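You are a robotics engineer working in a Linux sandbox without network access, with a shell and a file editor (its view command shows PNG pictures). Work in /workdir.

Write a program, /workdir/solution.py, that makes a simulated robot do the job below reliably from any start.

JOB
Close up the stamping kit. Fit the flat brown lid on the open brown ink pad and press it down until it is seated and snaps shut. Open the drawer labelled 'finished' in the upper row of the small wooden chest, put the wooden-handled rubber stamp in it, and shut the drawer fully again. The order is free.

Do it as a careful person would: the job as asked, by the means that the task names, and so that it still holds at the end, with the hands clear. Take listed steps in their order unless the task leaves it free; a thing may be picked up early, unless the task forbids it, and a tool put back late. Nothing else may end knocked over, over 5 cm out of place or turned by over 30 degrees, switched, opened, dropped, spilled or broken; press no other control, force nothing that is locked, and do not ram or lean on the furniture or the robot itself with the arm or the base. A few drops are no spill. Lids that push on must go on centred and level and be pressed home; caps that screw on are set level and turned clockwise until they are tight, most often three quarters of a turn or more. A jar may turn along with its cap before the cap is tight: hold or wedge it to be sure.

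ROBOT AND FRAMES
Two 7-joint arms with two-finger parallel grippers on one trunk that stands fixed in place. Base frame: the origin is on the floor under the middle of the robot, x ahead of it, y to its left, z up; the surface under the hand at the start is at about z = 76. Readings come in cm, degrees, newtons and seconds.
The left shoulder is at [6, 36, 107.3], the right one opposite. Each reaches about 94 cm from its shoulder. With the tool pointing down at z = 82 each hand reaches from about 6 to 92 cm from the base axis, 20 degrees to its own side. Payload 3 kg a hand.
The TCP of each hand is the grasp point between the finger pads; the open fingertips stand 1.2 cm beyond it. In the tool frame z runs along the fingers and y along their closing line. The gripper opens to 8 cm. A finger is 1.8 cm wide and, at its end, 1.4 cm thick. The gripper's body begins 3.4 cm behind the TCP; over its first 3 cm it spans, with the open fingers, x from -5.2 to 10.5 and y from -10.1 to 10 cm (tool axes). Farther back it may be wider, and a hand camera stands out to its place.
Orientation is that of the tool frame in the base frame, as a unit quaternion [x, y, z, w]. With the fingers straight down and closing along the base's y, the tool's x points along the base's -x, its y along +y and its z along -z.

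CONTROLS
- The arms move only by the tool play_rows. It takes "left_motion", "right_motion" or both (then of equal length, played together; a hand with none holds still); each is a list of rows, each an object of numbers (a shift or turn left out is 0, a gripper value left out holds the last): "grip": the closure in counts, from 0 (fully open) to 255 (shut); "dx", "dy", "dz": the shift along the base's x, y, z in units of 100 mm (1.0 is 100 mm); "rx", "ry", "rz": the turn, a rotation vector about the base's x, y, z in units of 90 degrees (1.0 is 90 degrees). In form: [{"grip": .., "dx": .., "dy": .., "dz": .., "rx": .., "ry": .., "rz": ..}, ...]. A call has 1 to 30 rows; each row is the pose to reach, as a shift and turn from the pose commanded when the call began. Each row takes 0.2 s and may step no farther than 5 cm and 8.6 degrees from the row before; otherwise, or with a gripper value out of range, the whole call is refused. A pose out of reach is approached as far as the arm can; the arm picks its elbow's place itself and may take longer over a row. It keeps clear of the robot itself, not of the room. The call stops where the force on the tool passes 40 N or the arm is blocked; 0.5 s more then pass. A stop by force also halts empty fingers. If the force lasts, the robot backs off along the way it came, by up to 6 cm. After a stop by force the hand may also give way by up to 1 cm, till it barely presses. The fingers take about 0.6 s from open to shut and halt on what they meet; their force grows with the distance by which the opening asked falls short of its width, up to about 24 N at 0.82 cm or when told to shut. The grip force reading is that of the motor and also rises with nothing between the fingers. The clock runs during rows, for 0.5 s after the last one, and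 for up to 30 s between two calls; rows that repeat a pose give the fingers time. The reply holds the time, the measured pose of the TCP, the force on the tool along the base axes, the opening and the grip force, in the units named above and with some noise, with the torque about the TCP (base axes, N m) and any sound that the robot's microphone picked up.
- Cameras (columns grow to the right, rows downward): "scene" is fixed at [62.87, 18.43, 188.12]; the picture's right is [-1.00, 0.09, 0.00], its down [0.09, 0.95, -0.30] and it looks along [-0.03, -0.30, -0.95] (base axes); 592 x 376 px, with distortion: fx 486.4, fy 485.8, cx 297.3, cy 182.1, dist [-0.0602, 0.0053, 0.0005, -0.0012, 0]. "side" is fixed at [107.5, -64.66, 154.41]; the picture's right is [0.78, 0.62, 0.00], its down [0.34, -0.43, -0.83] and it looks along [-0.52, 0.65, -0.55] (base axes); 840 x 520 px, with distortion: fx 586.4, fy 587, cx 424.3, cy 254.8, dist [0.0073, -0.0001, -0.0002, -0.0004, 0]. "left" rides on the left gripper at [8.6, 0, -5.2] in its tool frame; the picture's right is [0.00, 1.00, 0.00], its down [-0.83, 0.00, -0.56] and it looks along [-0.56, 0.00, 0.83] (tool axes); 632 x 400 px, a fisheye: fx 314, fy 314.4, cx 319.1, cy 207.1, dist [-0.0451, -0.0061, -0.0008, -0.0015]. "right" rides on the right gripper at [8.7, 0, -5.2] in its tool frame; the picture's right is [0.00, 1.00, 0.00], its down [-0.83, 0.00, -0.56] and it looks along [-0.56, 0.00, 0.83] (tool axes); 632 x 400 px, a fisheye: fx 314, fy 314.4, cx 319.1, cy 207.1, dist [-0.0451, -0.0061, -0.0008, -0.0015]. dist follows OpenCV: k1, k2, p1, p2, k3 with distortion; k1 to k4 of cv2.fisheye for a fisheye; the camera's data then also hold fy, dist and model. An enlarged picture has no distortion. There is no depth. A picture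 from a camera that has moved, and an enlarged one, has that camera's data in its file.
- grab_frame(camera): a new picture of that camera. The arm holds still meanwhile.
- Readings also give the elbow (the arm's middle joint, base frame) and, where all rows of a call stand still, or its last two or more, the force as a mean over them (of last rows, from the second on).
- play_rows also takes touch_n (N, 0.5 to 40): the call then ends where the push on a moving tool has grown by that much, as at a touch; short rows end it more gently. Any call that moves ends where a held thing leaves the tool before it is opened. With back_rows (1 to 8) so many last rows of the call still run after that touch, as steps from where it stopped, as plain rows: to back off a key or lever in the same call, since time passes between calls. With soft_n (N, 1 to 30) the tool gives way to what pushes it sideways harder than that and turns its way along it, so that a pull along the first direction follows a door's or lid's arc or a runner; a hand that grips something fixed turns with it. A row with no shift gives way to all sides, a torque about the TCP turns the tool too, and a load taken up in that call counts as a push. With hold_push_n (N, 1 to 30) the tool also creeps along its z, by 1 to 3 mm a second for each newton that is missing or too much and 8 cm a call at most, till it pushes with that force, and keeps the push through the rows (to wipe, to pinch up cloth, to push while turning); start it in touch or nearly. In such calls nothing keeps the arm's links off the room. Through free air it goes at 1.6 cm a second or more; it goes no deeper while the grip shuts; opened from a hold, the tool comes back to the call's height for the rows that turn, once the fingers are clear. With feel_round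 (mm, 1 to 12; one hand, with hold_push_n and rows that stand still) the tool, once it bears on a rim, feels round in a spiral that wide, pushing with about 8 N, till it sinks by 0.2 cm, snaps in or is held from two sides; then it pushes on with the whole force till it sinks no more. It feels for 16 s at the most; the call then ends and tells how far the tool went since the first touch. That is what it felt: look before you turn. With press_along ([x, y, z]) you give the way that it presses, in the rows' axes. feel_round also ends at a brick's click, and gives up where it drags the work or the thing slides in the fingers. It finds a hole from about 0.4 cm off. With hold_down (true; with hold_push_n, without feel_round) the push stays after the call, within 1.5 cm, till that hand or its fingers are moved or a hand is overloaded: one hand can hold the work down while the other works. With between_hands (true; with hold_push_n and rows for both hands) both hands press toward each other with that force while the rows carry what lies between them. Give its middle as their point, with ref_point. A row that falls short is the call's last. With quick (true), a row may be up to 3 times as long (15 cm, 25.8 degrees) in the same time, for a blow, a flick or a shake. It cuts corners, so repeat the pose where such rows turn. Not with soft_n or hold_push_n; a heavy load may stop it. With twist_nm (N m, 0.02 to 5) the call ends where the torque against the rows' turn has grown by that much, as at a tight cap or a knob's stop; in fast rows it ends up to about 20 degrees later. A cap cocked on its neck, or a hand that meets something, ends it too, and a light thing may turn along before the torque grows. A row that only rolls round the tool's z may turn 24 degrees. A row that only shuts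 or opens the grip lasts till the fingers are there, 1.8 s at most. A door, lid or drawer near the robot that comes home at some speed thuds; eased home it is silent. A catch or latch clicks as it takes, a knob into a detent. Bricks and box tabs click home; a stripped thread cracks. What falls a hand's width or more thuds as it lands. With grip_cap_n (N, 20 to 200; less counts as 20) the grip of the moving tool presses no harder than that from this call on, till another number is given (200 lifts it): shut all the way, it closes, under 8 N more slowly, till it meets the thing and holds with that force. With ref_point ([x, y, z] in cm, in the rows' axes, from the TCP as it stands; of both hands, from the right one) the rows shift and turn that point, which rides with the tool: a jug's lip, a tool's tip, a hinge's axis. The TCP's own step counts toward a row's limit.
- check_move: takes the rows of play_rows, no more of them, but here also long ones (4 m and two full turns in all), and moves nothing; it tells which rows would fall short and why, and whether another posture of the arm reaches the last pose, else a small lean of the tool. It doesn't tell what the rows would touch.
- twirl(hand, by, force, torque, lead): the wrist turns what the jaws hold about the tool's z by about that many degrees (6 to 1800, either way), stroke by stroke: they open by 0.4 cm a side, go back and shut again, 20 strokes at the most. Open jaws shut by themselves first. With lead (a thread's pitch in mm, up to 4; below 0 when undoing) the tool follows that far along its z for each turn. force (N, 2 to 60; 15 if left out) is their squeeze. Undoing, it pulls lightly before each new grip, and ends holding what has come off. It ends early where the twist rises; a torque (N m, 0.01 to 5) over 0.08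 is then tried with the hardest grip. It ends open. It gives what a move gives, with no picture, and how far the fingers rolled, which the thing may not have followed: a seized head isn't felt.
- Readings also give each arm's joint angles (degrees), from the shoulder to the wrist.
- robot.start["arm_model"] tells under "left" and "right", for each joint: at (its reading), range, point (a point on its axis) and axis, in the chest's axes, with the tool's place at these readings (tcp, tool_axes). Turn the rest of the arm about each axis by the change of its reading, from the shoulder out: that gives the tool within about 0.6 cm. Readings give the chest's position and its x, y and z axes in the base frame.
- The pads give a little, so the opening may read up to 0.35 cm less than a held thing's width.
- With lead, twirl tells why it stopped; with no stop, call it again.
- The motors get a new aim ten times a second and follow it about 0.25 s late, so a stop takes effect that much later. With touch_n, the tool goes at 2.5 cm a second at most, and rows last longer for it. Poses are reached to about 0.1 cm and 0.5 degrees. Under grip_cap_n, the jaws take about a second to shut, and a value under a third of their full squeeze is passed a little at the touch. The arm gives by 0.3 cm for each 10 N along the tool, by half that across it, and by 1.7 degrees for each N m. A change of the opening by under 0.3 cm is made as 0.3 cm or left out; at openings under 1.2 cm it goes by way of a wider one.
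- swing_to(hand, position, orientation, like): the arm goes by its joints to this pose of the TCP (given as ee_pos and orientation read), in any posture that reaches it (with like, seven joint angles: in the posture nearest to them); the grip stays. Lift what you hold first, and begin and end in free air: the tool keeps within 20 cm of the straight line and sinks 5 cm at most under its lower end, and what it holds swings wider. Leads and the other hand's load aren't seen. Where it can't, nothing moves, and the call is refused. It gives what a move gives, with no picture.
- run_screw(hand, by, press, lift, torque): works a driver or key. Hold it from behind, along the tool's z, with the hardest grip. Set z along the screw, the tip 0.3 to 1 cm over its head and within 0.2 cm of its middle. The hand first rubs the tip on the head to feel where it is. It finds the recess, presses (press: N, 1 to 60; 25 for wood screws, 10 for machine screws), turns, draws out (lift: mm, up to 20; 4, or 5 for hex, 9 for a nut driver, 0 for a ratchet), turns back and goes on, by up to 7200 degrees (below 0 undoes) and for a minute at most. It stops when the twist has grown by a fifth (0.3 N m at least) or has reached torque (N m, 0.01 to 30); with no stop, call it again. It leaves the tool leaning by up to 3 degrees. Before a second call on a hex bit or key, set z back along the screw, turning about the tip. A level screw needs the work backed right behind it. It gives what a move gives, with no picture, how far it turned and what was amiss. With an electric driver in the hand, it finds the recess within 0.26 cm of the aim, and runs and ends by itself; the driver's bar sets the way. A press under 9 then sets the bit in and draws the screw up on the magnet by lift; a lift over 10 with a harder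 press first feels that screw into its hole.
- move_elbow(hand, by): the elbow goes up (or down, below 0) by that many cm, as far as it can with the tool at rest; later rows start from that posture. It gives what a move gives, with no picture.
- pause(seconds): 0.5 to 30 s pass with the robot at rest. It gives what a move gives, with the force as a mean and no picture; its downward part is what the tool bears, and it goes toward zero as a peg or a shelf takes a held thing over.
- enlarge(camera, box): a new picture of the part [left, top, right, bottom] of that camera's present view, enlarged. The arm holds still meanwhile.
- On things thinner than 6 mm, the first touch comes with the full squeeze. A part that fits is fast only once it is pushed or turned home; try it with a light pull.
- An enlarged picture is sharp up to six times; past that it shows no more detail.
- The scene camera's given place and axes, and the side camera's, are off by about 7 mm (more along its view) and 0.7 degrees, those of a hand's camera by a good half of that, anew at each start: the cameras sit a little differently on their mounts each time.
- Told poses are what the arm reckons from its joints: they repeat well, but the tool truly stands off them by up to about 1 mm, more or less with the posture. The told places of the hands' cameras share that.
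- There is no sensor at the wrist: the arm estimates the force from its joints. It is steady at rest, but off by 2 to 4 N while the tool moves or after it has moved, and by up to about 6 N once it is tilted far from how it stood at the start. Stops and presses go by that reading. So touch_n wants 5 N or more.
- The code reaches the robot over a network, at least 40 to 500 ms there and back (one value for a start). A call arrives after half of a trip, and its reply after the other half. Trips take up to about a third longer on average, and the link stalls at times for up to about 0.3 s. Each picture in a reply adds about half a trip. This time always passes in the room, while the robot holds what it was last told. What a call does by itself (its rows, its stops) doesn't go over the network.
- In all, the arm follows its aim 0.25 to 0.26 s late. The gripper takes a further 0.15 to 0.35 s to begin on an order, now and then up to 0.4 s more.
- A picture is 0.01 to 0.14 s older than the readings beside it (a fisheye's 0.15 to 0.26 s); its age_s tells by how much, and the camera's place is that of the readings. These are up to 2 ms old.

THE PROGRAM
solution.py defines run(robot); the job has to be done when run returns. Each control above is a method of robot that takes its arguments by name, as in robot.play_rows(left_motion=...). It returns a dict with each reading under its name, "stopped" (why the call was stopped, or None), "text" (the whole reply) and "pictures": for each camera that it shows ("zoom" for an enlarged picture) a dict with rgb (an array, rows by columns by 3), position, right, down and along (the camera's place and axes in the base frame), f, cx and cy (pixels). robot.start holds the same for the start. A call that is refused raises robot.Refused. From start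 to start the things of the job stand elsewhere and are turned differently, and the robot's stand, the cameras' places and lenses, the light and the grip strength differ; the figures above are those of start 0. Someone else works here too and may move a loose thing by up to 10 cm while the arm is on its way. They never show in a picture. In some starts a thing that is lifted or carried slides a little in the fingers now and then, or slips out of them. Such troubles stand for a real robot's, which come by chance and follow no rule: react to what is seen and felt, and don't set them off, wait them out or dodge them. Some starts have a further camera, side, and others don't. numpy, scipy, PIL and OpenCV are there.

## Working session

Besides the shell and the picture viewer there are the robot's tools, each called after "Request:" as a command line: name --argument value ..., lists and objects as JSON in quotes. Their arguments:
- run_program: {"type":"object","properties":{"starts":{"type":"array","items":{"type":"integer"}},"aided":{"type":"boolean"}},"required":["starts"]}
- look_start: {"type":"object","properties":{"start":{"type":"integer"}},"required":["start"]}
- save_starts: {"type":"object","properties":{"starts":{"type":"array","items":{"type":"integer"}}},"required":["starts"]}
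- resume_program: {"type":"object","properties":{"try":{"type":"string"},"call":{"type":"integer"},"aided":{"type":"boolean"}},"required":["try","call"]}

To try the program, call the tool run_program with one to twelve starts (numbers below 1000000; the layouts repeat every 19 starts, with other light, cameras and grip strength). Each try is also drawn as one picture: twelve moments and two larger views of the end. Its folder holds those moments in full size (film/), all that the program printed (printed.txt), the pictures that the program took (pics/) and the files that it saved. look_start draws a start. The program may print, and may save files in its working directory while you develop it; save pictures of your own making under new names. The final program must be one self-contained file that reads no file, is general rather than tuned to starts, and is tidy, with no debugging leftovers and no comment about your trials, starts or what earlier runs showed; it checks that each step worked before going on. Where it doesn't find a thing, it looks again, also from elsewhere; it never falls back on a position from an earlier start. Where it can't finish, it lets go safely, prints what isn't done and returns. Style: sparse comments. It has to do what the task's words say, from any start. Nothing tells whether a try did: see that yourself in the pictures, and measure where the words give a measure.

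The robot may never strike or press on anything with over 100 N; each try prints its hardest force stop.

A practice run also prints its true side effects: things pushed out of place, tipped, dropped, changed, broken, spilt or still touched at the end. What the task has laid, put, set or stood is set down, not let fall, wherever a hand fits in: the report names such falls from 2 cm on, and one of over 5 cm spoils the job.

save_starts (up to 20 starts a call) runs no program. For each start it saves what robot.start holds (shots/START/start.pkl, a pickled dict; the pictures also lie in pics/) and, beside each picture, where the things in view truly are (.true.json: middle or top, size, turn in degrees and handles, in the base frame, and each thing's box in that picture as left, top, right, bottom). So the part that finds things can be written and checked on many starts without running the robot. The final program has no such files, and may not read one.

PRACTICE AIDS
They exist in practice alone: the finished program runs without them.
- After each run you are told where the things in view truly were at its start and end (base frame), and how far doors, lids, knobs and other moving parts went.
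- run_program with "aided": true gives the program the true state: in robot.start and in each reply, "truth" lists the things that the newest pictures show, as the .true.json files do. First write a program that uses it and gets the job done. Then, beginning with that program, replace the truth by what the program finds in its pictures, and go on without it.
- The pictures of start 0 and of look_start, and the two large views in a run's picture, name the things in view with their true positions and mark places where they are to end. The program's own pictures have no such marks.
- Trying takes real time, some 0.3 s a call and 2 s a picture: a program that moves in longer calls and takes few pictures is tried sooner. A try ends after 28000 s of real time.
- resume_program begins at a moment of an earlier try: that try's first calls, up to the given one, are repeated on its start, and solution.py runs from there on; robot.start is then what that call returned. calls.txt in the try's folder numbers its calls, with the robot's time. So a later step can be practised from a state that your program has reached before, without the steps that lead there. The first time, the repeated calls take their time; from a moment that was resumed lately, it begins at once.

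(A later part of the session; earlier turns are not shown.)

```bash
cd /workdir/dev; cat p5_job.py
```

```text
# ---------------------------------------------------------------- the job

VANTAGES = ((50, -24, 40), (52, 18, 40), (44, -4, 28), (44, -40, 28), (62, -24, 28), (44, 24, 28), (62, 2, 34))
CALIBRATION_VIEWS = ((-5, -8, 18, 0), (-5, 8, 18, 0), (0, 0, 9.5, 0), (0, 0, 11, 65), (0, 0, 11, -65))
CARRY = 5.0
HAND_PLAN = np.array([(x, y, 0) for x in np.linspace(-10.5, 5.2, 5) for y in np.linspace(-10.1, 10.1, 5)])


class Thing:
    def __init__(self, name, shape, rest, sure):
        self.name, self.shape, self.rest, self.sure = name, shape, rest, sure
        self.place, self.fallen, self.ruled_out = None, False, []

    def pose(self, place, view=None):
        return resting(place, self.rest)

    def grasp(self, yaw):
        """Where the TCP takes it with the hand at this heading, and the hand's tilt and roll."""
        frame, origin = resting(self.place)
        lean = attitude(frame @ tool(yaw - self.place[2]))[1:] if self.rest is FLAT else (0.0, 0.0)
        return origin + self.rest.grip * frame[:, 2], *lean

    def lose(self, place):
        self.place, self.fallen = place, True


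class Job:
    def __init__(self, robot):
        self.arms = self.left, self.right = Arm(robot, "left"), Arm(robot, "right")
        self.lid = Thing("lid", LID, FLAT, 0.6)
        self.pad = Thing("pad", PAD, FLAT, 0.35)
        self.stamp = Thing("stamp", STAMP, STANDING, 0.33)
        self.chest, self.column, self.out = None, None, 0.0

    # ---- getting about

    def chest_point(self, x, y, z):
        axes, origin = resting(self.chest)
        return origin + axes @ (x, y, z)

    def chest_distance(self, points, out):
        if self.chest is None:
            return np.inf
        axes, origin = resting(self.chest)
        local = (points - origin) @ axes
        return min(distance_to(local, (9.3, 0, 0), (10.1, 19.8)).min(),
                   distance_to(local, (-out / 2, self.column or 0, 0), (out / 2 + 0.8, 6)).min())

    def blockers(self):
        if self.chest is None:
            return []
        drawer = Prism(self.out + 2, 12, 9.5, 19.5, centre=(-self.out / 2, self.column or 0))
        return [(part, *resting(self.chest)) for part in (CHEST_BODY, drawer)]

    def travel(self, arm, pos, yaw, tilt=0.0, slack=0.6):
        """Go to a pose over the top of whatever lies on the way, with the other arm parked."""
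        for other in self.arms:
            if other is not arm and other.sign * other.pos[1] < 50:
                self.park(other)
        self.go_over(arm, np.array(pos, float), yaw, tilt, slack)

    def go_over(self, arm, pos, yaw, tilt, slack):
        way = np.linspace(arm.pos, pos, 20)
        by_chest = [self.chest_distance(point, self.out) < 12.5 for point in way]
        low = TABLE + (arm.load.rest.grip + CARRY if arm.load else TIP + 7.5)
        if arm.load and any(by_chest) and np.argmax(by_chest) > 2:
            self.go_over(arm, at_height(way[np.argmax(by_chest) - 1], low), yaw, tilt, np.inf)
        safe = low + (CHEST_TOP - (2.5 if arm.load else 5) if any(by_chest) else 0)
        if gap(arm.pos, pos) < 1.5 and abs(yaw - arm.yaw) < 10:
            safe = 0
        step = 3.0 if arm.load else 4.0
        if arm.pos[2] < safe - 0.5:
            arm.move(at_height(arm.pos, safe), step=step, slack=3)
        if safe:
            arm.raise_elbow()
        arm.move(at_height(pos, max(pos[2], safe)), yaw, tilt, step, slack if pos[2] >= safe else 3)
        if pos[2] < safe:
            arm.move(pos, yaw, tilt, step, slack)

    def park(self, arm):
        if arm.pos[2] < TABLE + 24:
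            arm.move(at_height(arm.pos, TABLE + 26), slack=np.inf)
        self.go_over(arm, np.array([36.0, 54.0 * arm.sign, TABLE + 44]), 0.0, 0.0, np.inf)

    def grip_yaw(self, arm, thing, place, out):
        """A heading of the hand that suits the thing, the wrist and the chest, or None."""
        twists = (0, 15, -15, 30, -30, 45, -45, 60, -60, 75, -75, 90) if thing.rest is STANDING else (0,)
        outward = arm.outward(place)
        for twist in twists:
            options = [nearest(place[2] + twist + flip, outward, 360) for flip in (0, 180)]
            for yaw in sorted(options, key=lambda a: abs(a - outward)):
                hand = at_height(place, 0) + HAND_PLAN @ turn("z", yaw).T
                if abs(yaw - outward) < 105 and self.chest_distance(hand, out) > 0.5:
                    return yaw
        return None

    def arm_for(self, thing, preferred, spare=0.0):
        if thing.place is None:
            self.search([thing])
        for arm in (preferred, *self.arms):
            if arm.reaches(thing.place, spare):
                return arm
        return min(self.arms, key=lambda arm: gap(arm.shoulder, thing.place))

    # ---- looking

    def overlook(self, x, y, height):
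        arm = self.left if y > -10 else self.right
        self.travel(arm, (min(x, 66), y, TABLE + height), 0.0, -15.0, np.inf)
        return arm.look()

    def sightings(self, view, thing, area, spots=()):
        blockers = self.blockers()
        if thing is self.lid and thing.fallen:
            return find_fallen_lid(view, area, blockers)
        if thing is not self.stamp:
            return find_flats(view, area, blockers)[thing.name]
        rests = (STANDING, *LYING) if thing.fallen else (STANDING,)
        return find_stamps(view, [*spots, *wood_spots(view, area, blockers)], rests, blockers)

    def search(self, things, views=()):
        """Look from one place after another until the things are seen well, and keep the best sightings."""
        known = [(t.place[0] + 2, t.place[1], 28) for t in things if t.place is not None]
        best, unsure = {}, things
        for source in [*views[::-1], *known, *VANTAGES]:
            view = source if isinstance(source, View) else self.overlook(*source)
            for thing in unsure:
                for seen in self.sightings(view, thing, WORK_AREA):
                    doubt = 0.15 * sum(gap(seen.place, p) < 3 for p in thing.ruled_out)
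                    if thing not in best or seen.score - doubt > best[thing].score:
                        best[thing] = seen._replace(score=seen.score - doubt)
            unsure = [t for t in things if t not in best or best[t].score < t.sure]
            if not unsure:
                break
        for thing in things:
            thing.place, thing.rest = best[thing][1:] if thing in best else (None, thing.rest)
        if not best:
            thing.fallen = True
            raise Trouble(f"the {thing.name} is nowhere to be seen")

    def refit(self, view, thing, blockers=()):
        """Take the thing's exact place from a close picture, if it shows there."""
        blockers = [*self.blockers(), *blockers]
        if thing is self.stamp:
            found = self.sightings(view, thing, around(thing.place, 13), [thing.place])
            if not found or found[0].score < 0.27:
                return False
            thing.rest = found[0].rest
            thing.place = fit([view], stamp_shape(thing.rest), thing.pose, found[0].place, (0.2, 0.2, 4), (3, 2), 0.01, blockers).x
            return True
        if thing.fallen:
            starts = [(*s.place, lift, 0, 0) for s in self.sightings(view, thing, around(thing.place, 18)) for lift in (0, 0.7, 1.3)]
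            fits = [fit([view], LID, thing.pose, start, (1, 1, 8, 0.5, 6, 6), (12, 7, 3, 2), blockers=blockers) for start in starts]
            result = max(fits, key=lambda f: f.quality, default=Fit(None, 0.0))
            if result.quality > 0.5:
                thing.place = result.x
            return result.quality > 0.5
        result = fit([view], thing.shape, thing.pose, thing.place, (1, 1, 8), (14, 7, 3, 2), blockers=blockers)
        if result.quality < 0.8:
            starts = [s.place for s in find_flats(view, around(thing.place, 18), blockers)[thing.name]]
            result = max([result] + [fit([view], thing.shape, thing.pose, p, (1, 1, 8), blockers=blockers) for p in starts],
                         key=lambda f: f.quality)
        if result.quality > 0.6:
            thing.place = result.x
        return result.quality > 0.6

    def missing(self, thing):
        thing.ruled_out.append(thing.place)
        self.search([thing])
        raise Trouble(f"the {thing.name} was not where it had been seen")

    def inspect(self, arm, thing):
        """Hover over a thing until a close picture confirms its place; gives the heading to grip it with."""
        self.calibrate(arm)
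        for _ in range(4):
            yaw = self.grip_yaw(arm, thing, thing.place, self.out)
            if yaw is None or not gap(arm.shoulder, thing.place) < 81:
                raise Trouble(f"the {thing.name} is out of the {arm.side} hand's way")
            self.travel(arm, at_height(thing.place, TABLE + thing.rest.grip + 8), yaw)
            if not self.refit(arm.look(), thing):
                self.missing(thing)
            wanted = self.grip_yaw(arm, thing, thing.place, self.out)
            if gap(arm.pos, thing.place) < 1.5 and wanted is not None and abs(wanted - yaw) < 20:
                return wanted
        raise Trouble(f"the {thing.name} does not keep still")

    def calibrate(self, arm):
        """Find how the hand's camera really sits, from several views of the lid or the pad."""
        if arm.calibrated:
            return
        flats = [t for t in (self.lid, self.pad) if t.place is not None and gap(t.place, arm.shoulder) < 82]
        if not flats:
            self.search([self.lid, self.pad])
            raise Trouble("there is nothing to calibrate the camera on")
        thing = min(flats, key=lambda t: len(t.ruled_out))
        views, outward = [], arm.outward(thing.place)
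        for ahead, aside, height, twist in CALIBRATION_VIEWS:
            pos = at_height(thing.place, TABLE + height) + turn("z", outward) @ (ahead, aside, 0)
            pos -= toward(self.chest[2]) * max(0.0, 13 - self.chest_distance(pos, self.out))
            self.travel(arm, pos, outward + twist, slack=np.inf)
            views.append(arm.look())
            if len(views) == 1:
                thing.place = next((s.place for s in self.sightings(views[0], thing, around(thing.place, 18))), thing.place)
            result = fit(views, thing.shape, thing.pose, thing.place, (2, 2, 10), (22, 12, 6, 3, 2),
                         blockers=self.blockers(), mount=arm.mount)
            if result.quality < 0.55:
                arm.mount[:] = 0
                self.missing(thing)
            thing.place = result.x
        arm.calibrated = True

    def survey(self):
        views = []
        for vantage in VANTAGES:
            views.append(self.overlook(*vantage))
            seen = find_chest(views[-1:])
            if seen.score > 0.6 and len(views) > 1:
                self.chest = seen.place
                return self.search([self.lid, self.pad, self.stamp], views)
        raise Trouble("the chest is nowhere to be seen")

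    def view_chest(self):
        self.travel(self.left, self.chest_point(-12.5, 0, 32), self.chest[2], 12.0, np.inf)
        return self.left.look()

    def read_chest(self):
        """Take the chest's exact place and find the upper drawer whose label reads 'finished'."""
        if self.chest is None:
            self.survey()
        if self.column is not None:
            return
        self.calibrate(self.left)
        view = self.view_chest()
        labels = [label(c, z) for c in COLUMNS for z in KNOB_Z]
        result = fit([view], labels, lambda x, _: resting(x), find_chest([view]).place, (2, 2, 5), (10, 6, 3, 2))
        if result.quality < 0.6:
            self.chest = None
            raise Trouble("the chest's labels do not show")
        self.chest = result.x
        zooms = [self.left.zoom(view, self.chest_point(FRONT, c, KNOB_Z[0] + LABEL_OVER_KNOB), 4.5) for c in COLUMNS]
        matches = [word_match(zoom, self.chest, c) for zoom, c in zip(zooms, COLUMNS)]
        if max(matches) < 0.72:
            raise Trouble("no label reads 'finished'")
        self.column = COLUMNS[int(np.argmax(matches))]

    def measure_drawer(self):
        """See how far the drawer's label stands out from those of the other columns."""
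        view = self.view_chest()
        others = [label(c, z) for c in COLUMNS if c != self.column for z in KNOB_Z]
        chest = fit([view], others, lambda x, _: resting(x), self.chest, (0.3, 0.3, 0.5), (8, 3, 2))
        if chest.quality > 0.6:
            self.chest = chest.x

        def pose(x, _):
            return turn("z", self.chest[2]), self.chest_point(-x[0], 0, 0)

        best = max((fit([view], [label(self.column)], pose, [out], [1.0], (8, 3, 2)) for out in np.arange(0, 12.5)),
                   key=lambda f: f.quality)
        if best.quality < 0.6:
            raise Trouble("the drawer's label does not show")
        self.out = max(0.0, float(best.x[0]))

    # ---- handling

    def pick(self, arm, thing):
        yaw = self.inspect(arm, thing)
        width, rest = thing.rest.width, thing.rest
        arm.jaws(min(width + 2.5, 7.4))
        arm.move(thing.grasp(yaw)[0] + 2.8 * UP, yaw, 0.0, 2.0)
        if not self.refit(arm.look(), thing) or thing.rest is not rest or gap(arm.pos, thing.grasp(yaw)[0]) > 0.7:
            raise Trouble(f"the {thing.name} is no longer between the fingers")
        grasp, tilt, roll = thing.grasp(yaw)
        if thing.fallen:
            arm.move(grasp - 2.5 * tool(yaw, tilt, roll)[:, 2], yaw, tilt, roll=roll)
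        if arm.move(grasp, yaw, tilt, 0.4, roll=roll, touch_n=7) and arm.pos[2] > grasp[2] + 0.4:
            raise Trouble(f"the fingers met something beside the {thing.name}")
        arm.jaws(0)
        if abs(arm.opening - width) > 0.45:
            raise Trouble(f"the fingers missed the {thing.name}")
        arm.load = thing
        arm.move(grasp + CARRY * UP, yaw, 0.0, 1.5)

    def set_down(self, arm, spot, level):
        """Lower the load until it stands on that level, and let go."""
        thing = arm.load
        stand = at_height(spot, level + thing.rest.grip)
        touched = (arm.move(stand + 0.8 * UP, step=0.5, touch_n=8) or arm.move(stand - 1.2 * UP, step=0.15, touch_n=6))
        if not touched or arm.pos[2] > stand[2] + (1.5 if thing.rest is STANDING else 3.0):
            raise Trouble(f"the {thing.name} found no footing")
        arm.release(1.2)
        arm.move(arm.pos + 8 * UP, step=2.0)

    def put_back(self, arm, place):
        thing = arm.load
        yaw = self.grip_yaw(arm, thing, place, self.out)
        self.travel(arm, at_height(place, TABLE + thing.rest.grip + CARRY), arm.yaw if yaw is None else yaw)
        arm.move(at_height(place, TABLE + thing.rest.grip + 3), step=2.0)
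        self.set_down(arm, place, TABLE)
        thing.place = np.array([*place[:2], arm.yaw])

    def free_spot(self, thing):
        """A bare place near the chest that both hands reach, clear of the open drawer."""
        middle = self.chest_point(-24, (self.column or 0) - 8, 0)
        points, room = bare_table(self.overlook(*middle[:2], 32), self.blockers())
        order = np.argsort(np.linalg.norm(points - middle, axis=1))
        for point in points[order[room[order] > 5.9]]:
            if all(arm.reaches(point) for arm in self.arms) and self.chest_distance(point, PULL) > 13:
                return np.array([*point[:2], self.chest[2]])
        raise Trouble(f"there is no free place for the {thing.name}")

    def bring_near(self, arm, thing):
        spot = self.free_spot(thing)
        self.pick(arm, thing)
        self.put_back(arm, spot)

    def slide_drawer(self, out):
        """Take the knob from above and in front, and pull or push the drawer to stand out that far."""
        arm, yaw, tilt = self.left, self.chest[2] - 180, -55.0
        back = -tool(yaw, tilt)[:, 2]

        def knob(out):
            return self.chest_point(-out - 0.1, self.column, KNOB_Z[0])

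        self.travel(arm, knob(self.out / 2) + 15 * back + 12 * UP, yaw)
        arm.jaws(5.0)
        arm.move(knob(self.out) + 9 * back, yaw, tilt)
        arm.move(knob(self.out) + 3 * back, yaw, tilt)
        try:
            if arm.move(knob(self.out), yaw, tilt, 0.5, touch_n=10):
                raise Trouble("the fingers met something beside the knob")
            arm.jaws(0)
            if not 1.3 < arm.opening < 2.4:
                raise Trouble("the fingers missed the knob")
            self.out = PULL
            if not arm.move(knob(max(out, 0.7)), yaw, tilt, 0.5, touch_n=14) and out == 0:
                arm.move(knob(-0.35), yaw, tilt, 0.12, touch_n=14)
        finally:
            arm.jaws(5.0)
            arm.move(arm.pos + 9 * back, slack=np.inf)
            arm.move(arm.pos + 12 * UP, yaw, 0.0, slack=np.inf)
            self.measure_drawer()
        if abs(self.out - out) > (0.25 if out == 0 else 0.6):
            raise Trouble(f"the drawer stands out by {self.out:.1f} cm")

    def stamp_spot(self):
        return self.chest_point((7.2 if self.stamp.rest is STANDING else 7.9) - self.out, self.column, DRAWER_FLOOR)

    def stamp_in_drawer(self):
        spot = self.stamp_spot()
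        self.travel(self.left, spot + 16 * UP, self.chest[2], slack=np.inf)
        view = self.left.look()
        front = [(Prism(1.6, 12, 9.5, 19, centre=(FRONT + 0.8 - self.out, self.column)), *resting(self.chest))]
        spots = [spot] + [self.chest_point(x - self.out, self.column + y, 0) for x in (7, 11) for y in (-2, 2)]
        return any(match_stamp(view, p, rest, spot[2], front).score > 0.45 for p in spots for rest in (STANDING, *LYING))

    def stow_stamp(self):
        self.read_chest()
        stamp, arm = self.stamp, self.left
        if stamp.fallen and self.out > PULL - 0.6 and self.stamp_in_drawer():
            return
        try:
            fetcher = self.arm_for(stamp, arm)
        except Trouble:
            self.shut_drawer()
            raise
        if fetcher is not arm or self.grip_yaw(arm, stamp, stamp.place, PULL) is None:
            if self.grip_yaw(fetcher, stamp, stamp.place, self.out) is None:
                self.shut_drawer()
            self.bring_near(fetcher, stamp)
        if self.out < PULL - 0.6:
            self.slide_drawer(PULL)
        self.pick(arm, stamp)
        spot = self.stamp_spot()
        self.travel(arm, at_height(spot, TABLE + CHEST_TOP + 2.5 + stamp.rest.grip), self.chest[2])
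        self.set_down(arm, spot, spot[2])
        stamp.place = None
        if not self.stamp_in_drawer():
            stamp.fallen = True
            raise Trouble("the stamp does not show in the drawer")

    def shut_drawer(self):
        if self.out > 0.25:
            self.slide_drawer(0)

    def line_up(self, arm):
        """See the pad and the held lid in one picture; gives the lid's offset, twist and pitch in the hand."""
        def in_hand(x, view):
            frame = view.axes @ DOWN
            return frame @ turn("YZ", x[4], x[3]), view.tcp + frame @ x[:3]

        low = FLAT.grip + CARRY
        for height in (low, low, 20, low, low):
            yaw = nearest(self.pad.place[2], arm.outward(self.pad.place))
            pos = at_height(self.pad.place, TABLE + height) + 3.6 * toward(yaw)
            self.travel(arm, pos, yaw, slack=np.inf)
            view = arm.look()
            grip = fit([view], HELD_LID, in_hand, (0, 0, -FLAT.grip, 0, 0), (1, 0.1, 0.4, 1, 6), (24, 12, 6, 3, 2))
            if grip.quality < 0.5:
                raise Trouble("the lid sits askew in the fingers")
            before = self.pad.place
            cover = Prism(9.8, 6.6, -0.3, LID_TOP + 0.3)
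            if self.refit(view, self.pad, [(cover, *in_hand(grip.x, view))]) and height == low and gap(before, self.pad.place) < 1:
                return grip.x
            if not arm.reaches(self.pad.place):
                break
        self.pad.place = None
        raise Trouble("the pad does not show under the lid")

    def press_on(self, arm, grip):
        """Lower the lid onto the pad and press; tells whether it snapped shut."""
        yaw, tilt = nearest(self.pad.place[2] - grip[3], arm.yaw), grip[4]
        seated = at_height(self.pad.place, TABLE + SEAT) - tool(yaw, tilt) @ DOWN @ grip[:3]
        self.travel(arm, at_height(seated, arm.pos[2]), yaw, tilt)
        arm.heard = ""
        arm.move(seated + 1.8 * UP, yaw, tilt, 2.0)
        arm.move(seated + 1.3 * UP, yaw, tilt)
        if arm.move(seated - 0.55 * UP, yaw, tilt, 0.12, touch_n=6):
            for push in (12, 19, 26, 30):
                arm.play([{"dz": 0.0}] * 8, hold_push_n=push)
                if "snap" in arm.heard or (push > 15 and arm.pos[2] > seated[2] + 0.7):
                    break
        if "snap" in arm.heard:
            arm.play([{"dz": 0.004 * max(arm.force[2], 0.0)}] * 2)
            return True
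        arm.move(seated + 3 * UP, step=1.0, slack=np.inf)
        return False

    def close_pad(self):
        if self.chest is None:
            self.survey()
        arm = self.arm_for(self.pad, self.left, spare=6)
        fetcher = self.arm_for(self.lid, arm)
        if self.lid.fallen or fetcher is not arm:
            self.bring_near(fetcher, self.lid)
            self.lid.fallen = False
        self.inspect(arm, self.pad)
        self.pick(arm, self.lid)
        if not any(self.press_on(arm, self.line_up(arm)) for _ in range(2)):
            raise Trouble("the lid did not snap shut")
        arm.release(1.0)
        arm.move(arm.pos + 9 * UP, step=2.0)
        result = fit([arm.look()], LID, lambda x, _: resting(x, level=TABLE + x[3]), (*self.pad.place, SEAT), (1, 1, 8, 0.5),
                     (14, 7, 3, 2))
        if result.quality < 0.5 or abs(result.x[3] - SEAT) > 0.4:
            raise Trouble("the lid does not show on the pad")

    def let_go(self):
        """Put down what a hand holds and leave it open and raised."""
        for arm in self.arms:
            if arm.load:
                arm.move(arm.pos + 3 * UP, slack=np.inf)
                self.put_back(arm, arm.load.place)
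            arm.jaws(7.0)
            if arm.pos[2] < TABLE + 9:
                arm.move(arm.pos + 8 * UP, slack=np.inf)


def run(robot):
    job = Job(robot)
    steps = (("putting the stamp in the drawer", job.stow_stamp), ("shutting the drawer", job.shut_drawer),
             ("closing the ink pad", job.close_pad), ("parking", lambda: [job.park(arm) for arm in job.arms]))
    for name, step in steps:
        for _ in range(8):
            try:
                step()
                break
            except (Trouble, robot.Refused) as trouble:
                print(f"{name}: {trouble}")
                try:
                    job.let_go()
                except (Trouble, robot.Refused) as worse:
                    print(f"letting go: {worse}")
        else:
            print(f"NOT DONE: {name}")
```

```bash
cd /workdir/dev; cat p4_arm.py; cat p1_geom.py
```

```text
# ---------------------------------------------------------------- arms

class Trouble(Exception):
    """A step did not work out."""


def counts(width):
    return int(round(255 * (1 - width / 8)))


class Arm:
    def __init__(self, robot, side):
        self.robot, self.side = robot, side
        self.sign = 1 if side == "left" else -1
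        self.shoulder = np.array([6.0, 36.0 * self.sign, 107.3])
        self.mount, self.calibrated = np.zeros(6), False
        self.load, self.yaw, self.heard = None, 0.0, ""
        self.read(robot.start)

    def read(self, reply):
        self.pos = np.array(reply[self.side + "_ee_pos"], float)
        self.axes = Rotation.from_quat(reply[self.side + "_orientation"]).as_matrix()
        self.opening, self.force = reply[self.side + "_opening"], np.array(reply[self.side + "_ft_force"])
        self.swivel = reply[self.side + "_joint angles"][2]
        yaw, self.tilt, self.roll = attitude(self.axes)
        self.yaw = nearest(yaw, self.yaw, 360)

    def pose(self):
        return np.array([*self.pos, self.yaw, self.tilt, self.roll])

    def outward(self, p):
        return heading(at_height(p, 0) - self.shoulder)

    def reaches(self, p, spare=0.0):
        return gap(p, self.shoulder) < 77 - spare and self.sign * p[1] > -27

    def play(self, rows, **options):
        reply = self.robot.play_rows(**{self.side + "_motion": rows}, **options)
        self.read(reply)
        self.heard += str(reply.get("heard", ""))
        if self.load and self.opening < 0.6 * self.load.rest.width:
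            thing, self.load = self.load, None
            thing.lose(np.array([*self.pos[:2], self.yaw]))
            raise Trouble(f"the {thing.name} slipped out of the fingers")
        return reply

    def move(self, pos, yaw=None, tilt=None, step=4.0, slack=0.6, roll=0.0, **options):
        """Go straight to a pose, eased in and out. With touch_n, tells whether a touch ended the move."""
        goal = np.array([*pos, self.yaw if yaw is None else yaw, self.tilt if tilt is None else tilt, roll])
        count = np.inf
        while count > 22:
            start = self.pose()
            way = goal - start
            count = int(max(np.linalg.norm(way[:3]) / step, np.linalg.norm(way[3:]) / 6.5)) + 3
            shares = np.cumsum([min(i + 1, 3, count - i) for i in range(count)])
            rows = []
            for pose in start + np.outer(shares[:22] / shares[-1], way):
                spin = Rotation.from_matrix(tool(*pose[3:]) @ self.axes.T).as_rotvec(degrees=True)
                rows.append(dict(zip(("dx", "dy", "dz", "rx", "ry", "rz"), np.r_[(pose - start)[:3] / 10, spin / 90].tolist())))
            reply = self.play(rows + rows[-1:], **options)
            if reply["stopped"]:
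                if "touch_n" in options:
                    return True
                raise Trouble(f"the {self.side} arm was stopped: {reply['stopped']}")
            if count > 22 and np.linalg.norm(self.pose() - start) < 0.5 * np.linalg.norm(pose - start):
                break
        if np.linalg.norm(self.pos - goal[:3]) > slack:
            raise Trouble(f"the {self.side} arm fell short")
        return False

    def raise_elbow(self):
        if abs(self.swivel) > 30 and not self.load:
            self.read(self.robot.move_elbow(hand=self.side, by=30))

    def jaws(self, width):
        self.play([{"grip": counts(width)}] * 3)

    def release(self, clearance):
        self.load = None
        self.jaws(min(8.0, self.opening + clearance))

    def look(self):
        picture = self.robot.grab_frame(camera=self.side)["pictures"][self.side]
        return View(picture, self.mount, self.pos, self.axes, self.opening)

    def zoom(self, view, point, radius):
        centre = view.project(point)
        half = view.lens["f"] * radius / np.linalg.norm(point - view.told)
        box = np.clip(np.r_[centre - half, centre + half], 0, view.rgb.shape[1::-1] * 2).astype(int).tolist()
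        picture = self.robot.enlarge(camera=self.side, box=box)["pictures"]["zoom"]
        return View(picture, self.mount, self.pos, self.axes, self.opening)
"""Close up the stamping kit: stamp into the 'finished' drawer, lid onto the ink pad.

Lengths are in cm and angles in degrees, in the base frame.
"""
from collections import namedtuple
from functools import cached_property

import cv2
import numpy as np
from scipy.ndimage import maximum_filter
from scipy.optimize import least_squares
from scipy.spatial.transform import Rotation

TABLE = 76.0
UP = np.array([0.0, 0.0, 1.0])
DOWN = np.diag([-1.0, 1.0, -1.0])
TIP = 1.2  # fingertips beyond the TCP
PALM = 3.4  # gripper body behind the TCP


# ---------------------------------------------------------------- geometry

def turn(axes, *angles):
    return Rotation.from_euler(axes, angles if len(angles) > 1 else angles[0], degrees=True).as_matrix()


def tool(yaw, tilt=0.0, roll=0.0):
    """Tool axes: fingers down, leaning by tilt toward the heading yaw, the camera behind them."""
    return turn("ZYX", yaw, -tilt, roll) @ DOWN


def attitude(axes):
    """Yaw, tilt and roll of these tool axes."""
    return Rotation.from_matrix(axes @ DOWN).as_euler("ZYX", degrees=True) * (1, -1, 1)


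def nearest(angle, to, period=180.0):
    return to + (angle - to + period / 2) % period - period / 2


def unit(v):
    return v / (np.linalg.norm(v, axis=-1, keepdims=True) + 1e-12)


def heading(v):
    return float(np.degrees(np.arctan2(v[1], v[0])))


def at_height(p, z):
    return np.array([p[0], p[1], z])


def gap(a, b):
    return float(np.hypot(a[0] - b[0], a[1] - b[1]))


def toward(yaw):
    return turn("z", yaw)[:, 0]


def distance_to(points, place, half):
    """Distance in plan from a rectangle at place (x, y, yaw) with these half sizes."""
    local = (points[..., :2] - place[:2]) @ turn("z", place[2])[:2, :2]
    return np.linalg.norm(np.maximum(np.abs(local) - half, 0), axis=-1)


class Prism:
    """Upright box or cylinder with rounded edges, as a part of a thing's shape."""

    def __init__(self, length, width, z0, z1, rounding=0.0, sides=4, centre=(0.0, 0.0), sharp_foot=False):
        half = np.array([length, width]) / 2 - rounding
        if sides == 4:
            ring = np.array([[1, 1], [-1, 1], [-1, -1], [1, -1]]) * half
        else:
            a = np.arange(sides) * 2 * np.pi / sides
            ring = np.c_[np.cos(a), np.sin(a)] * half
        ring = ring + centre
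        self.rounding, self.sides, self.sharp_foot = rounding, sides, sharp_foot
        self.low = np.c_[ring, np.full(sides, z0 + (0 if sharp_foot else rounding))]
        self.high = np.c_[ring, np.full(sides, z1 - rounding)]
        self.walls = unit(np.cross(np.roll(self.low, -1, 0) - self.low, UP))
        self.normals = np.vstack([self.walls, UP, -UP])
        self.limits = np.r_[(self.walls * self.low).sum(1) + rounding, z1, -z0]

    def span(self, eye, points, grow=0.0):
        """Where the rays from eye (0) through the points (1) enter and leave; enter > leave is a miss."""
        rate = (points - eye) @ self.normals.T
        t = (self.limits + grow - self.normals @ eye) / np.where(np.abs(rate) < 1e-9, 1e-9, rate)
        return np.where(rate < 0, t, -np.inf).max(1), np.where(rate >= 0, t, np.inf).min(1)

    def edges(self, eye, spacing):
        """Points, tangents, outward normals and kinds (0 crease, 1 silhouette, 2 at the foot) of the edges in sight."""
        n = self.sides
        starts = np.vstack([self.high, self.low, self.low])
        runs = np.vstack([np.roll(self.high, -1, 0), np.roll(self.low, -1, 0), self.high]) - starts
        is_foot, is_post = np.arange(3 * n) // n == 1, np.arange(3 * n) // n == 2
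        faces = np.tile(np.arange(n), 3), np.r_[np.full(n, n), np.full(n, n + 1), np.roll(np.arange(n), 1)]
        facing = self.normals @ eye > self.limits - self.rounding * (np.arange(n + 2) <= n + (not self.sharp_foot))
        silhouette = facing[faces[0]] != facing[faces[1]]
        shown = silhouette | (facing[faces[0]] & ~(is_post & (n > 4)))
        count = shown * np.maximum(1, np.rint(np.linalg.norm(runs, axis=1) / spacing).astype(int))
        k = np.repeat(np.arange(3 * n), count)
        share = (np.cumsum(count)[k] - np.arange(len(k)) - 0.5) / count[k]
        points, along = starts[k] + share[:, None] * runs[k], unit(runs[k])
        across = unit(np.cross(points - eye, along))
        across *= np.sign(((points - (self.low + self.high).mean(0) / 2) * across).sum(1, keepdims=True) + 1e-9)
        one, other = (self.normals[f[k]] for f in faces)
        bulge = np.where((is_foot & self.sharp_foot)[k, None], one, np.where(silhouette[k, None], across, unit(one + other)))
        return np.c_[points + self.rounding * bulge, along, across, (silhouette * (1 + is_foot))[k]]


# How an edge shows, going outward: weights of brightness, redness and yellowness, and whether either sign will do.
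NONE, ANY = (0, 0, 0, 0), (1, 0, 0, 1)
OFF_BROWN, ONTO_BROWN, OFF_WHITE = (0.7, -3, 0, 0), (0, 3, 1.5, 0), (-1, 0, 3, 0)

# A prism with the look of its edges: against the room, against other parts, between its faces and at its foot.
Part = namedtuple("Part", "prism rim inner crease foot", defaults=(NONE,) * 4)


def outline(shape, eye, spacing):
    """Visible edge samples of a list of parts: point, tangent, outward normal and look."""
    out = []
    for part in shape:
        e = part.prism.edges(eye, spacing)
        hidden, kind = np.zeros(len(e), bool), e[:, 9].astype(int)
        for other in shape:
            if other is not part:
                enter, leave = other.prism.span(eye, e[:, :3])
                hidden |= (enter < leave) & (enter < 0.995)
                kind[(enter < leave) & (kind == 1)] = 3
        look = np.array([part.crease, part.rim, part.foot, part.inner], float)[kind]
        out.append(np.c_[e[:, :9], look][~hidden & look.any(1)])
    return np.vstack(out)


LID_TOP, PAD_TOP, SEAT = 1.1, 1.3, 0.7
LID_BODY = Prism(9.2, 6.0, 0, LID_TOP, 0.15, sharp_foot=True)
LID = [Part(LID_BODY, OFF_BROWN)]
HELD_LID = [Part(LID_BODY, OFF_BROWN, foot=OFF_BROWN)]
PAD = [Part(Prism(9.38, 6.1, 0, SEAT, 0.08, sharp_foot=True), OFF_BROWN),
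       Part(Prism(7.77, 4.62, SEAT, PAD_TOP, sharp_foot=True), inner=ONTO_BROWN)]
STAMP = [Part(Prism(5.0, 3.5, 0.45, 2.55, 0.22), ANY, ANY, ANY),
         Part(Prism(1.1, 1.1, 2.55, 4.45, sides=8), ANY, ANY),
         Part(Prism(2.45, 2.45, 4.35, 5.9, 0.4, sides=16), ANY, ANY, NONE, ANY)]
RUBBER = [Part(Prism(4.7, 3.2, 0, 0.45), ANY, ANY, NONE, ANY)]

# A way to rest: the thing's axes and origin over its place, the height and width to grip it at, and its symmetry.
Rest = namedtuple("Rest", "axes origin grip width period")
FLAT = Rest(np.eye(3), (0, 0, 0), 1.45, 6.0, 180)
STANDING = Rest(turn("z", 90), (0, 0, 0), 5.3, 2.45, 180)
LYING = (Rest(turn("zy", 90, 90), (-1.8, 0, 1.75), 3.4, 5.0, 360), Rest(turn("y", 90), (-1.8, 0, 2.5), 4.8, 3.5, 360))


def resting(place, rest=FLAT, level=TABLE):
    """Axes and origin of a thing at place (x, y, yaw), followed by lift, tilt and roll if it lies on something."""
    yaw, lift, tilt, roll = (*place[2:], 0, 0, 0)[:4]
    frame = tool(yaw, tilt, roll) @ DOWN
    return frame @ rest.axes, at_height(place, level + lift) + frame @ rest.origin


# The chest's frame lies on the table under the middle knobs, with x pointing into the chest.
COLUMNS, KNOB_Z = (-12.8, 0.0, 12.8), (13.4, 3.8)
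FRONT, LABEL_OVER_KNOB, DRAWER_FLOOR, CHEST_TOP, PULL = 1.8, 3.6, 11.1, 20.0, 11.7
CHEST_BODY = Prism(21.5, 40.5, 0, CHEST_TOP + 0.5, centre=(9.2, 0))


def label(column, knob_z=KNOB_Z[0]):
    z = knob_z + LABEL_OVER_KNOB
    return Part(Prism(0.02, 6.0, z - 0.9, z + 0.9, centre=(FRONT, column)), OFF_WHITE, OFF_WHITE, NONE, OFF_WHITE)


# The word 'finished' in the labels' handwriting, at 0.06 by 0.08 cm a character.
WORD = """
........................................................
.......#...........................#................#...
.....####........................####..............###..
.....#..#........................##.#.............##.#..
....##.##.#...........#.........##.##.............##.#..
....##.#.###.........##.........##.#..............#..#..
...####.........................###..............##.#...
..#########..##.###..##....#...#######...###....#####...
...##...###..######.##....##...#######..#####.######....
...##.#.##..#######.##...####..######..##.##.##..##.....
...##.#.##..###.##..##..##.##..###.##..####..##..##.....
...##.#.#######.#########.########.#################....
...##.#..##..#...##..##...####..#...##...###..##..#.....
...##.#.................................................
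...####.................................................
...###..................................................
........................................................
........................................................
"""
```

```bash
cd /workdir/dev; cat p2_view.py p3_find.py
```

```text
# ---------------------------------------------------------------- pictures

def blur(image, sigma):
    return cv2.GaussianBlur(image, (0, 0), sigma)


class View:
    """A hand camera's picture. mount is that camera's shared correction: a shift and a turn in its own axes."""

    def __init__(self, picture, mount, tcp, axes, opening):
        self.lens, self.mount, self.tcp, self.axes = picture, mount, tcp, axes
        self.rgb = picture["rgb"]
        self.told = np.array(picture["position"], float)
        self.told_axes = Rotation.from_matrix(np.array([picture[k] for k in ("right", "down", "along")]).T).as_matrix()
        self.fingers = [Prism(2.4, 4.4, -4.5, TIP + 0.2, centre=(0, s * (opening / 2 + 1.9))) for s in (-1, 1)]
        self.fingers.append(Prism(8, 21, -12, -PALM - 0.6))
        r, g, b = np.log(blur(self.rgb.astype(np.float32), 0.8) + 6).transpose(2, 0, 1)
        self.channels = np.dstack([g, r - g, g - b])

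    @cached_property
    def edge_field(self):
        """Brightness edges as a doubled-angle direction field, of length up to 1."""
        g = self.channels[..., 0]
        dv, du = np.gradient(blur(g, 0.6) - 0.8 * blur(g, 4))
        return blur(np.dstack([du * du - dv * dv, 2 * du * dv]), 1) / (blur(du * du + dv * dv, 1) + 0.012 ** 2)[..., None]

    @cached_property
    def stamp_colours(self):
        """How far each pixel has the hue of wood, judged by the table's, and of red rubber, each from 0 to 1."""
        hues = self.channels[self.channels[..., 0] > 3.5][:, 1:]
        count, *bins = np.histogram2d(*hues.T, bins=np.arange(-0.2, 1.0, 0.01))
        table = [b[k] for b, k in zip(bins, np.unravel_index(blur(count, 1.5).argmax(), count.shape))]
        red, yellow = (self.channels[..., 1:] - table).transpose(2, 0, 1)
        return np.float32(np.clip(np.dstack([yellow - np.maximum(red, 0) + 0.14, red - 0.3]) / 0.07, 0, 1))

    def camera(self, mount=None):
        m = self.mount if mount is None else mount
        return self.told + self.told_axes @ m[:3], self.told_axes @ Rotation.from_rotvec(m[3:], degrees=True).as_matrix()

    def project(self, points, mount=None):
        eye, axes = self.camera(mount)
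        x, y, z = np.moveaxis((points - eye) @ axes, -1, 0)
        lens = self.lens
        if lens.get("model") == "fisheye":
            r = np.hypot(x, y) + 1e-9
            a = np.minimum(np.arctan2(r, z), 1.3)
            gain = a * np.polyval([*lens["dist"][::-1], 1], a * a) / r
        else:
            gain = 1 / np.maximum(z, 1e-3)
        return np.stack([x * gain * lens["f"] + lens["cx"], y * gain * lens.get("fy", lens["f"]) + lens["cy"]], -1)

    def sees(self, points, blockers=()):
        """Which points lie in the picture, clear of the fingers and of the (prism, axes, origin) blockers."""
        flat = points.reshape(-1, 3)
        eye, axes = self.camera()
        uv = self.project(flat)
        ok = (uv > 3).all(1) & (uv < np.array(self.rgb.shape[1::-1]) - 4).all(1) & (unit(flat - eye) @ axes[:, 2] > 0.53)
        for part, frame, origin in [(f, self.axes, self.tcp) for f in self.fingers] + list(blockers):
            enter, leave = part.span((eye - origin) @ frame, (flat - origin) @ frame)
            ok &= ~((enter < leave) & (enter < 0.99) & (leave > 0))
        return ok.reshape(points.shape[:-1])

    def sample(self, uv, image=None):
        uv = uv.astype(np.float32)
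        return cv2.remap(self.channels if image is None else image, uv[..., 0], uv[..., 1], cv2.INTER_LINEAR,
                         borderMode=cv2.BORDER_REPLICATE)

    def edge_samples(self, shape, axes, origin, spacing, blockers=()):
        """The shape's edge samples in sight: points in its own frame, pixels, picture normals, channel weights."""
        e = outline(shape, (self.camera()[0] - origin) @ axes, spacing)
        e = e[self.sees(e[:, :3] @ axes.T + origin, blockers)]
        uv, ahead, aside = (self.project(p @ axes.T + origin) for p in
                            (e[:, :3], e[:, :3] + 0.05 * e[:, 3:6], e[:, :3] + 0.05 * e[:, 6:9]))
        normal = unit(ahead - uv)[:, ::-1] * [1, -1]
        normal *= np.sign(((aside - uv) * normal).sum(1, keepdims=True) + 1e-12)
        return e[:, :3], uv, normal, e[:, 9:]

    def find_edges(self, uv, normal, look, reach):
        """Offset along each normal of the best edge within reach pixels, and its strength."""
        steps = np.arange(-reach - 5, reach + 5.25, 0.5)
        lines = uv[:, None] + steps[None, :, None] * normal[:, None]
        side = normal[:, None, ::-1] * [1, -1]
        profile = sum(self.sample(lines + s * side) for s in (-2, -1, 0, 1, 2)) / 5
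        profile = (profile * look[:, None, :3]).sum(2)
        slope = np.gradient(profile, 0.5, axis=1)
        slope = cv2.GaussianBlur(slope, (9, 1), 1.3) - 0.7 * cv2.GaussianBlur(slope, (21, 1), 7)
        slope = np.where(look[:, 3:] > 0, np.abs(slope), slope)
        merit = np.where(np.abs(steps) <= reach, slope * (1 - 0.5 * (steps / reach) ** 2), -np.inf)
        k, rows = merit.argmax(1), np.arange(len(uv))
        before, peak, after = slope[rows, k - 1], slope[rows, k], slope[rows, k + 1]
        shift = np.clip((before - after) / (2 * np.minimum(before - 2 * peak + after, -1e-9)), -1, 1)
        return steps[k] + 0.5 * shift, peak


Edges = namedtuple("Edges", "view points normal target weight play")
Fit = namedtuple("Fit", "x quality")


def fit(views, shape, place, x0, slack, reaches=(8, 4, 2.5, 2), faint=0.02, blockers=(), mount=None):
    """Fit a shape's edges to the pictures.

    place(x, view) gives the shape's axes and origin; x may stray from x0 by about slack. If a mount is given,
    it is fitted too, in place. The quality is the share of edge samples that agree, in the worst view.
    """
    n = len(x0)
    prior, slack = np.array(x0, float), np.array(slack, float)
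    x = prior.copy()
    if mount is not None:
        x, prior, slack = np.r_[x, mount], np.r_[prior, np.zeros(6)], np.r_[slack, np.full(6, 0.4)]
    for reach in reaches:
        data = []
        for view in views:
            axes, origin = place(x[:n], view)
            distance = np.linalg.norm(view.camera()[0] - origin)
            points, uv, normal, look = view.edge_samples(shape, axes, origin, max(0.15, distance / 90), blockers)
            if len(points) < 12:
                return Fit(x[:n], 0.0)
            play = max(1.2, 24 / distance)
            offset, strength = view.find_edges(uv, normal, look, max(reach, round(1.7 * play)))
            data.append(Edges(view, points, normal, (uv * normal).sum(1) + offset, np.clip(strength / faint - 0.3, 0, 1), play))

        def misses(p, edges):
            axes, origin = place(p[:n], edges.view)
            uv = edges.view.project(edges.points @ axes.T + origin, None if mount is None else p[n:])
            return (uv * edges.normal).sum(1) - edges.target

        def cost(p):
            terms = [(p - prior) / slack]
            for edges in data:
                miss, soft = misses(p, edges), max(edges.play / 2, reach / 4)
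                terms.append(np.sign(miss) * soft * np.sqrt(np.log1p((miss / soft) ** 2) * edges.weight * 60 / len(miss)))
            return np.concatenate(terms)

        x = x + least_squares(lambda d: cost(x + d), np.zeros(len(x)), x_scale=slack, max_nfev=12).x
        if mount is not None:
            mount[:] = x[n:]
    return Fit(x[:n], min(float(np.mean((np.abs(misses(x, e)) < e.play) * e.weight)) for e in data))


# ---------------------------------------------------------------- finding things

WORK_AREA = (20.0, 95.0, -62.0, 48.0)
Sighting = namedtuple("Sighting", "score place rest")


def around(p, radius):
    return p[0] - radius, p[0] + radius, p[1] - radius, p[1] + radius


def plan_view(view, area, level, cell, blockers=()):
    """The picture's channels laid flat at a level, the cells' places, and which are in sight."""
    x, y = np.meshgrid(np.arange(area[0], area[1], cell), np.arange(area[2], area[3], cell), indexing="ij")
    points = np.dstack([x, y, np.full(x.shape, level)])
    return view.sample(view.project(points)), points, view.sees(points, blockers)


def peaks(score, size, floor, count):
    found = np.argwhere((score == maximum_filter(score, size)) & (score > floor))
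    return sorted(map(tuple, found), key=lambda ij: -score[ij])[:count]


def average(image, mask):
    """The mean under a mask, centred on each cell in turn."""
    return cv2.filter2D(image.astype(np.float32), -1, np.float32(mask / mask.sum()), borderType=cv2.BORDER_CONSTANT)


def find_flats(view, area, blockers):
    """Brown rectangles of the pad's size, sorted into lids and open pads."""
    cell = 0.25
    plan, points, seen = plan_view(view, area, TABLE + 0.9, cell, blockers)
    brown = np.where(seen, 3 * plan[..., 1] - 0.7 * plan[..., 0], 0)
    grid = np.dstack(np.mgrid[-28:29, -28:29]) * cell

    def bands(yaw):
        u, v = np.moveaxis(grid @ turn("z", yaw)[:2, :2], -1, 0)
        sides = [[(np.abs(b) < length) & (np.abs(a - half - d) < 0.26) for d in (-0.4, 0.75)]
                 for a, b, half, length in ((u, v, 4.65, 2.6), (-u, v, 4.65, 2.6), (v, u, 3.05, 4.2), (-v, u, 3.05, 4.2))]
        return np.array(sides), (np.abs(u) < 3.3) & (np.abs(v) < 1.7)

    yaws = np.arange(0, 180, 7.5)
    scores = []
    for yaw in yaws:
        sides = bands(yaw)[0]
        steps = np.sort([average(brown, inside) - average(brown, outside) for inside, outside in sides], 0)
        whole = average(seen, sides.any((0, 1))) > 0.97
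        scores.append(whole * np.minimum((2 * steps[0] + steps[1]) / 3, 3 * steps[0] + 0.2))
    best, found = np.max(scores, 0), {"lid": [], "pad": []}
    padded = np.pad(plan, ((28, 28), (28, 28), (0, 0)), mode="edge")
    for i, j in peaks(best, 21, 0.2, 8):
        yaw = yaws[np.argmax([s[i, j] for s in scores])]
        sides, middle = bands(yaw)
        patch = padded[i:i + 57, j:j + 57]
        frame, table = (np.median(patch[sides[:, k].any(0)], 0) for k in (0, 1))
        frame, middle = frame - table, np.median(patch[middle], 0) - table
        name = "lid" if middle[1] > max(0.09, frame[1] - 0.05) else "pad" if middle[0] < -0.5 else None
        if name and frame[1] > 0.03:
            found[name].append(Sighting(float(best[i, j]), np.array([*points[i, j, :2], yaw]), FLAT))
    return found


def find_fallen_lid(view, area, blockers):
    """Lid-sized rectangles that are brown throughout, also on top of the pad."""
    cell = 0.25
    plan, points, seen = plan_view(view, area, TABLE + 1.5, cell, blockers)
    if seen.sum() < 400:
        return []
    redness = np.clip((plan[..., 1] - np.percentile(plan[seen][:, 1], 40)) / 0.1 - 0.5, 0, 1)
    grid = np.dstack(np.mgrid[-28:29, -28:29]) * cell
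    yaws, scores = np.arange(0, 180, 7.5), []
    for yaw in yaws:
        out = distance_to(grid, (0, 0, yaw), (4.5, 2.9))
        scores.append(average(redness * seen, out == 0) - average(np.where(seen, redness, 1), (out > 0.3) & (out < 1.6)))
    best = np.max(scores, 0)
    return [Sighting(float(best[ij]), np.array([*points[ij][:2], yaws[np.argmax(scores, 0)[ij]]]), FLAT)
            for ij in peaks(best, 21, 0.5, 3)]


def wood_spots(view, area, blockers):
    """Places, seen steeply enough, where wood shows edges in more than one direction."""
    _, points, seen = plan_view(view, area, TABLE + 2.5, 0.25, blockers)
    uv = view.project(points)
    wood = cv2.erode(seen * view.sample(uv, view.stamp_colours).max(2), np.ones((3, 3)))
    field = view.sample(uv, view.edge_field) * wood[..., None]
    spread = blur(np.linalg.norm(field, axis=2), 6) - 0.8 * np.linalg.norm(blur(field, 6), axis=2)
    return [points[ij] for ij in peaks(spread * (unit(view.told - points)[..., 2] > 0.45), 21, 0.03, 12)]


def clutter(view, spot):
    """How busy the picture is round a spot."""
    a = np.radians(np.arange(0, 360, 6))
    ring = np.vstack([spot + r * np.c_[np.cos(a), np.sin(a), 0 * a] for r in (5, 6, 7)])
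    ring = ring[view.sees(ring)]
    if len(ring) < 30:
        return 1.0
    return float(np.median(np.linalg.norm(view.sample(view.project(ring)[None], view.edge_field), axis=2)))


def stamp_shape(rest):
    return STAMP if rest is STANDING else STAMP + RUBBER


def stamp_scores(view, place, rest, level, blockers, shifts=((0, 0),)):
    """How well the stamp's block, and its handle and rubber, show at this place, for each shift in the picture."""
    points, uv, normal, _ = view.edge_samples(stamp_shape(rest), *resting(place, rest, level), 0.4, blockers)
    if len(uv) < 45:
        return np.zeros(len(shifts))
    weight = 1 / np.exp(-np.square(uv[:, None] - uv).sum(2) / 16).sum(1)
    uv = uv + np.array(shifts)[:, None]
    doubled = np.c_[normal[:, 0] ** 2 - normal[:, 1] ** 2, 2 * normal[:, 0] * normal[:, 1]]
    agree = (view.sample(uv, view.edge_field) * doubled).sum(2)
    wood, red = view.sample(uv - 3 * normal, view.stamp_colours).transpose(2, 0, 1)
    agree = (agree + 0.5) * np.where(points[:, 2] < 0.2, red, np.maximum(wood, red)) - 0.5
    on_block = weight * (np.abs(points[:, 2] - 1.4) < 1.2)
    block, others = (agree @ w / (w.sum() + 0.03 * weight.sum()) for w in (on_block, weight - on_block))
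    return (block + others + np.minimum(block, others)) / 3


def match_stamp(view, spot, rest, level, blockers):
    """The place near a spot where the stamp, resting this way, shows best."""
    centre = at_height(spot, level + 3)
    rate = view.project(centre + np.eye(3)) - view.project(centre)
    best = Sighting(0.0, np.array([*spot[:2], 0.0]), rest)
    for step, count, turns in ((0.25, 16, np.arange(0, rest.period, 12)), (0.08, 6, np.arange(-8, 9, 4))):
        shifts = step * np.mgrid[-count:count + 1, -count:count + 1, 0:1].reshape(3, -1).T
        for place in best.place + np.outer(turns, UP):
            scores = stamp_scores(view, place, rest, level, blockers, shifts @ rate)
            if scores.max() > best.score:
                best = Sighting(float(scores.max()), place + shifts[scores.argmax()], rest)
    return best


def find_stamps(view, spots, rests, blockers):
    found = []
    for spot in spots:
        best = max((match_stamp(view, spot, rest, TABLE, blockers) for rest in rests), key=lambda s: s.score)
        found.append(best._replace(score=best.score - 0.2 * clutter(view, at_height(best.place, TABLE + 1.5))))
    return sorted((s for s in found if s.score > 0.15), key=lambda s: -s.score)


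def find_chest(views):
    """Search for two rows of three white labels over brass knobs."""
    x, y, yaw = np.meshgrid(np.arange(50, 105, 0.5), np.arange(-40, 50, 0.8), np.arange(-30, 31, 3.0), indexing="ij")
    cos, sin = np.cos(np.radians(yaw)), np.sin(np.radians(yaw))
    total = np.zeros(x.shape)
    area, cell = (40, 115, -60, 70), 0.25
    for view in views:
        for knob_z in KNOB_Z:
            for depth, height, contrast in ((0.0, knob_z, 0.15), (FRONT, knob_z + LABEL_OVER_KNOB, -0.05)):
                plan, _, seen = plan_view(view, area, TABLE + height, cell)
                spot = np.clip((blur(plan[..., 2], 1.5) - blur(plan[..., 2], 8)) / contrast, -0.3, 1) * seen
                for column in COLUMNS:
                    i = np.rint((x + cos * depth - sin * column - area[0]) / cell).astype(int)
                    j = np.rint((y + sin * depth + cos * column - area[2]) / cell).astype(int)
                    total += spot[i, j]
    k = np.unravel_index(total.argmax(), total.shape)
    return Sighting(float(total[k]) / (12 * len(views)), np.array([x[k], y[k], yaw[k]]), FLAT)


def word_match(view, chest, column):
    """How well the label of an upper drawer reads 'finished', from -1 to 1."""
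    axes, origin = resting(chest)
    y, z = np.meshgrid(np.arange(2.4, -2.4, -0.06), np.arange(0.88, -0.88, -0.08))
    points = np.dstack([np.full(y.shape, FRONT), y + column, z + KNOB_Z[0] + LABEL_OVER_KNOB])
    ink = -view.sample(view.project(points @ axes.T + origin))[..., 0]
    word = np.array([[c == "#" for c in row] for row in WORD.split()], np.float32)
    return float(cv2.matchTemplate(*(blur(a, 0.9) - blur(a, 4) for a in (ink, word)), cv2.TM_CCOEFF_NORMED).max())


def bare_table(view, blockers):
    """Points on the table's plane and how far bare wood reaches round each."""
    cell = 0.5
    plan, points, seen = plan_view(view, WORK_AREA, TABLE, cell, blockers)
    plan = blur(plan, 0.8)
    tint = np.abs(plan - np.median(plan[seen], 0))[..., 1:].max(2)
    bare = seen & (np.abs(plan - blur(plan, 3))[..., 0] < 0.07) & (tint < 0.12)
    return points.reshape(-1, 3), cell * cv2.distanceTransform(np.pad(bare, 1).astype(np.uint8), cv2.DIST_L2, 5)[1:-1, 1:-1].ravel()
```

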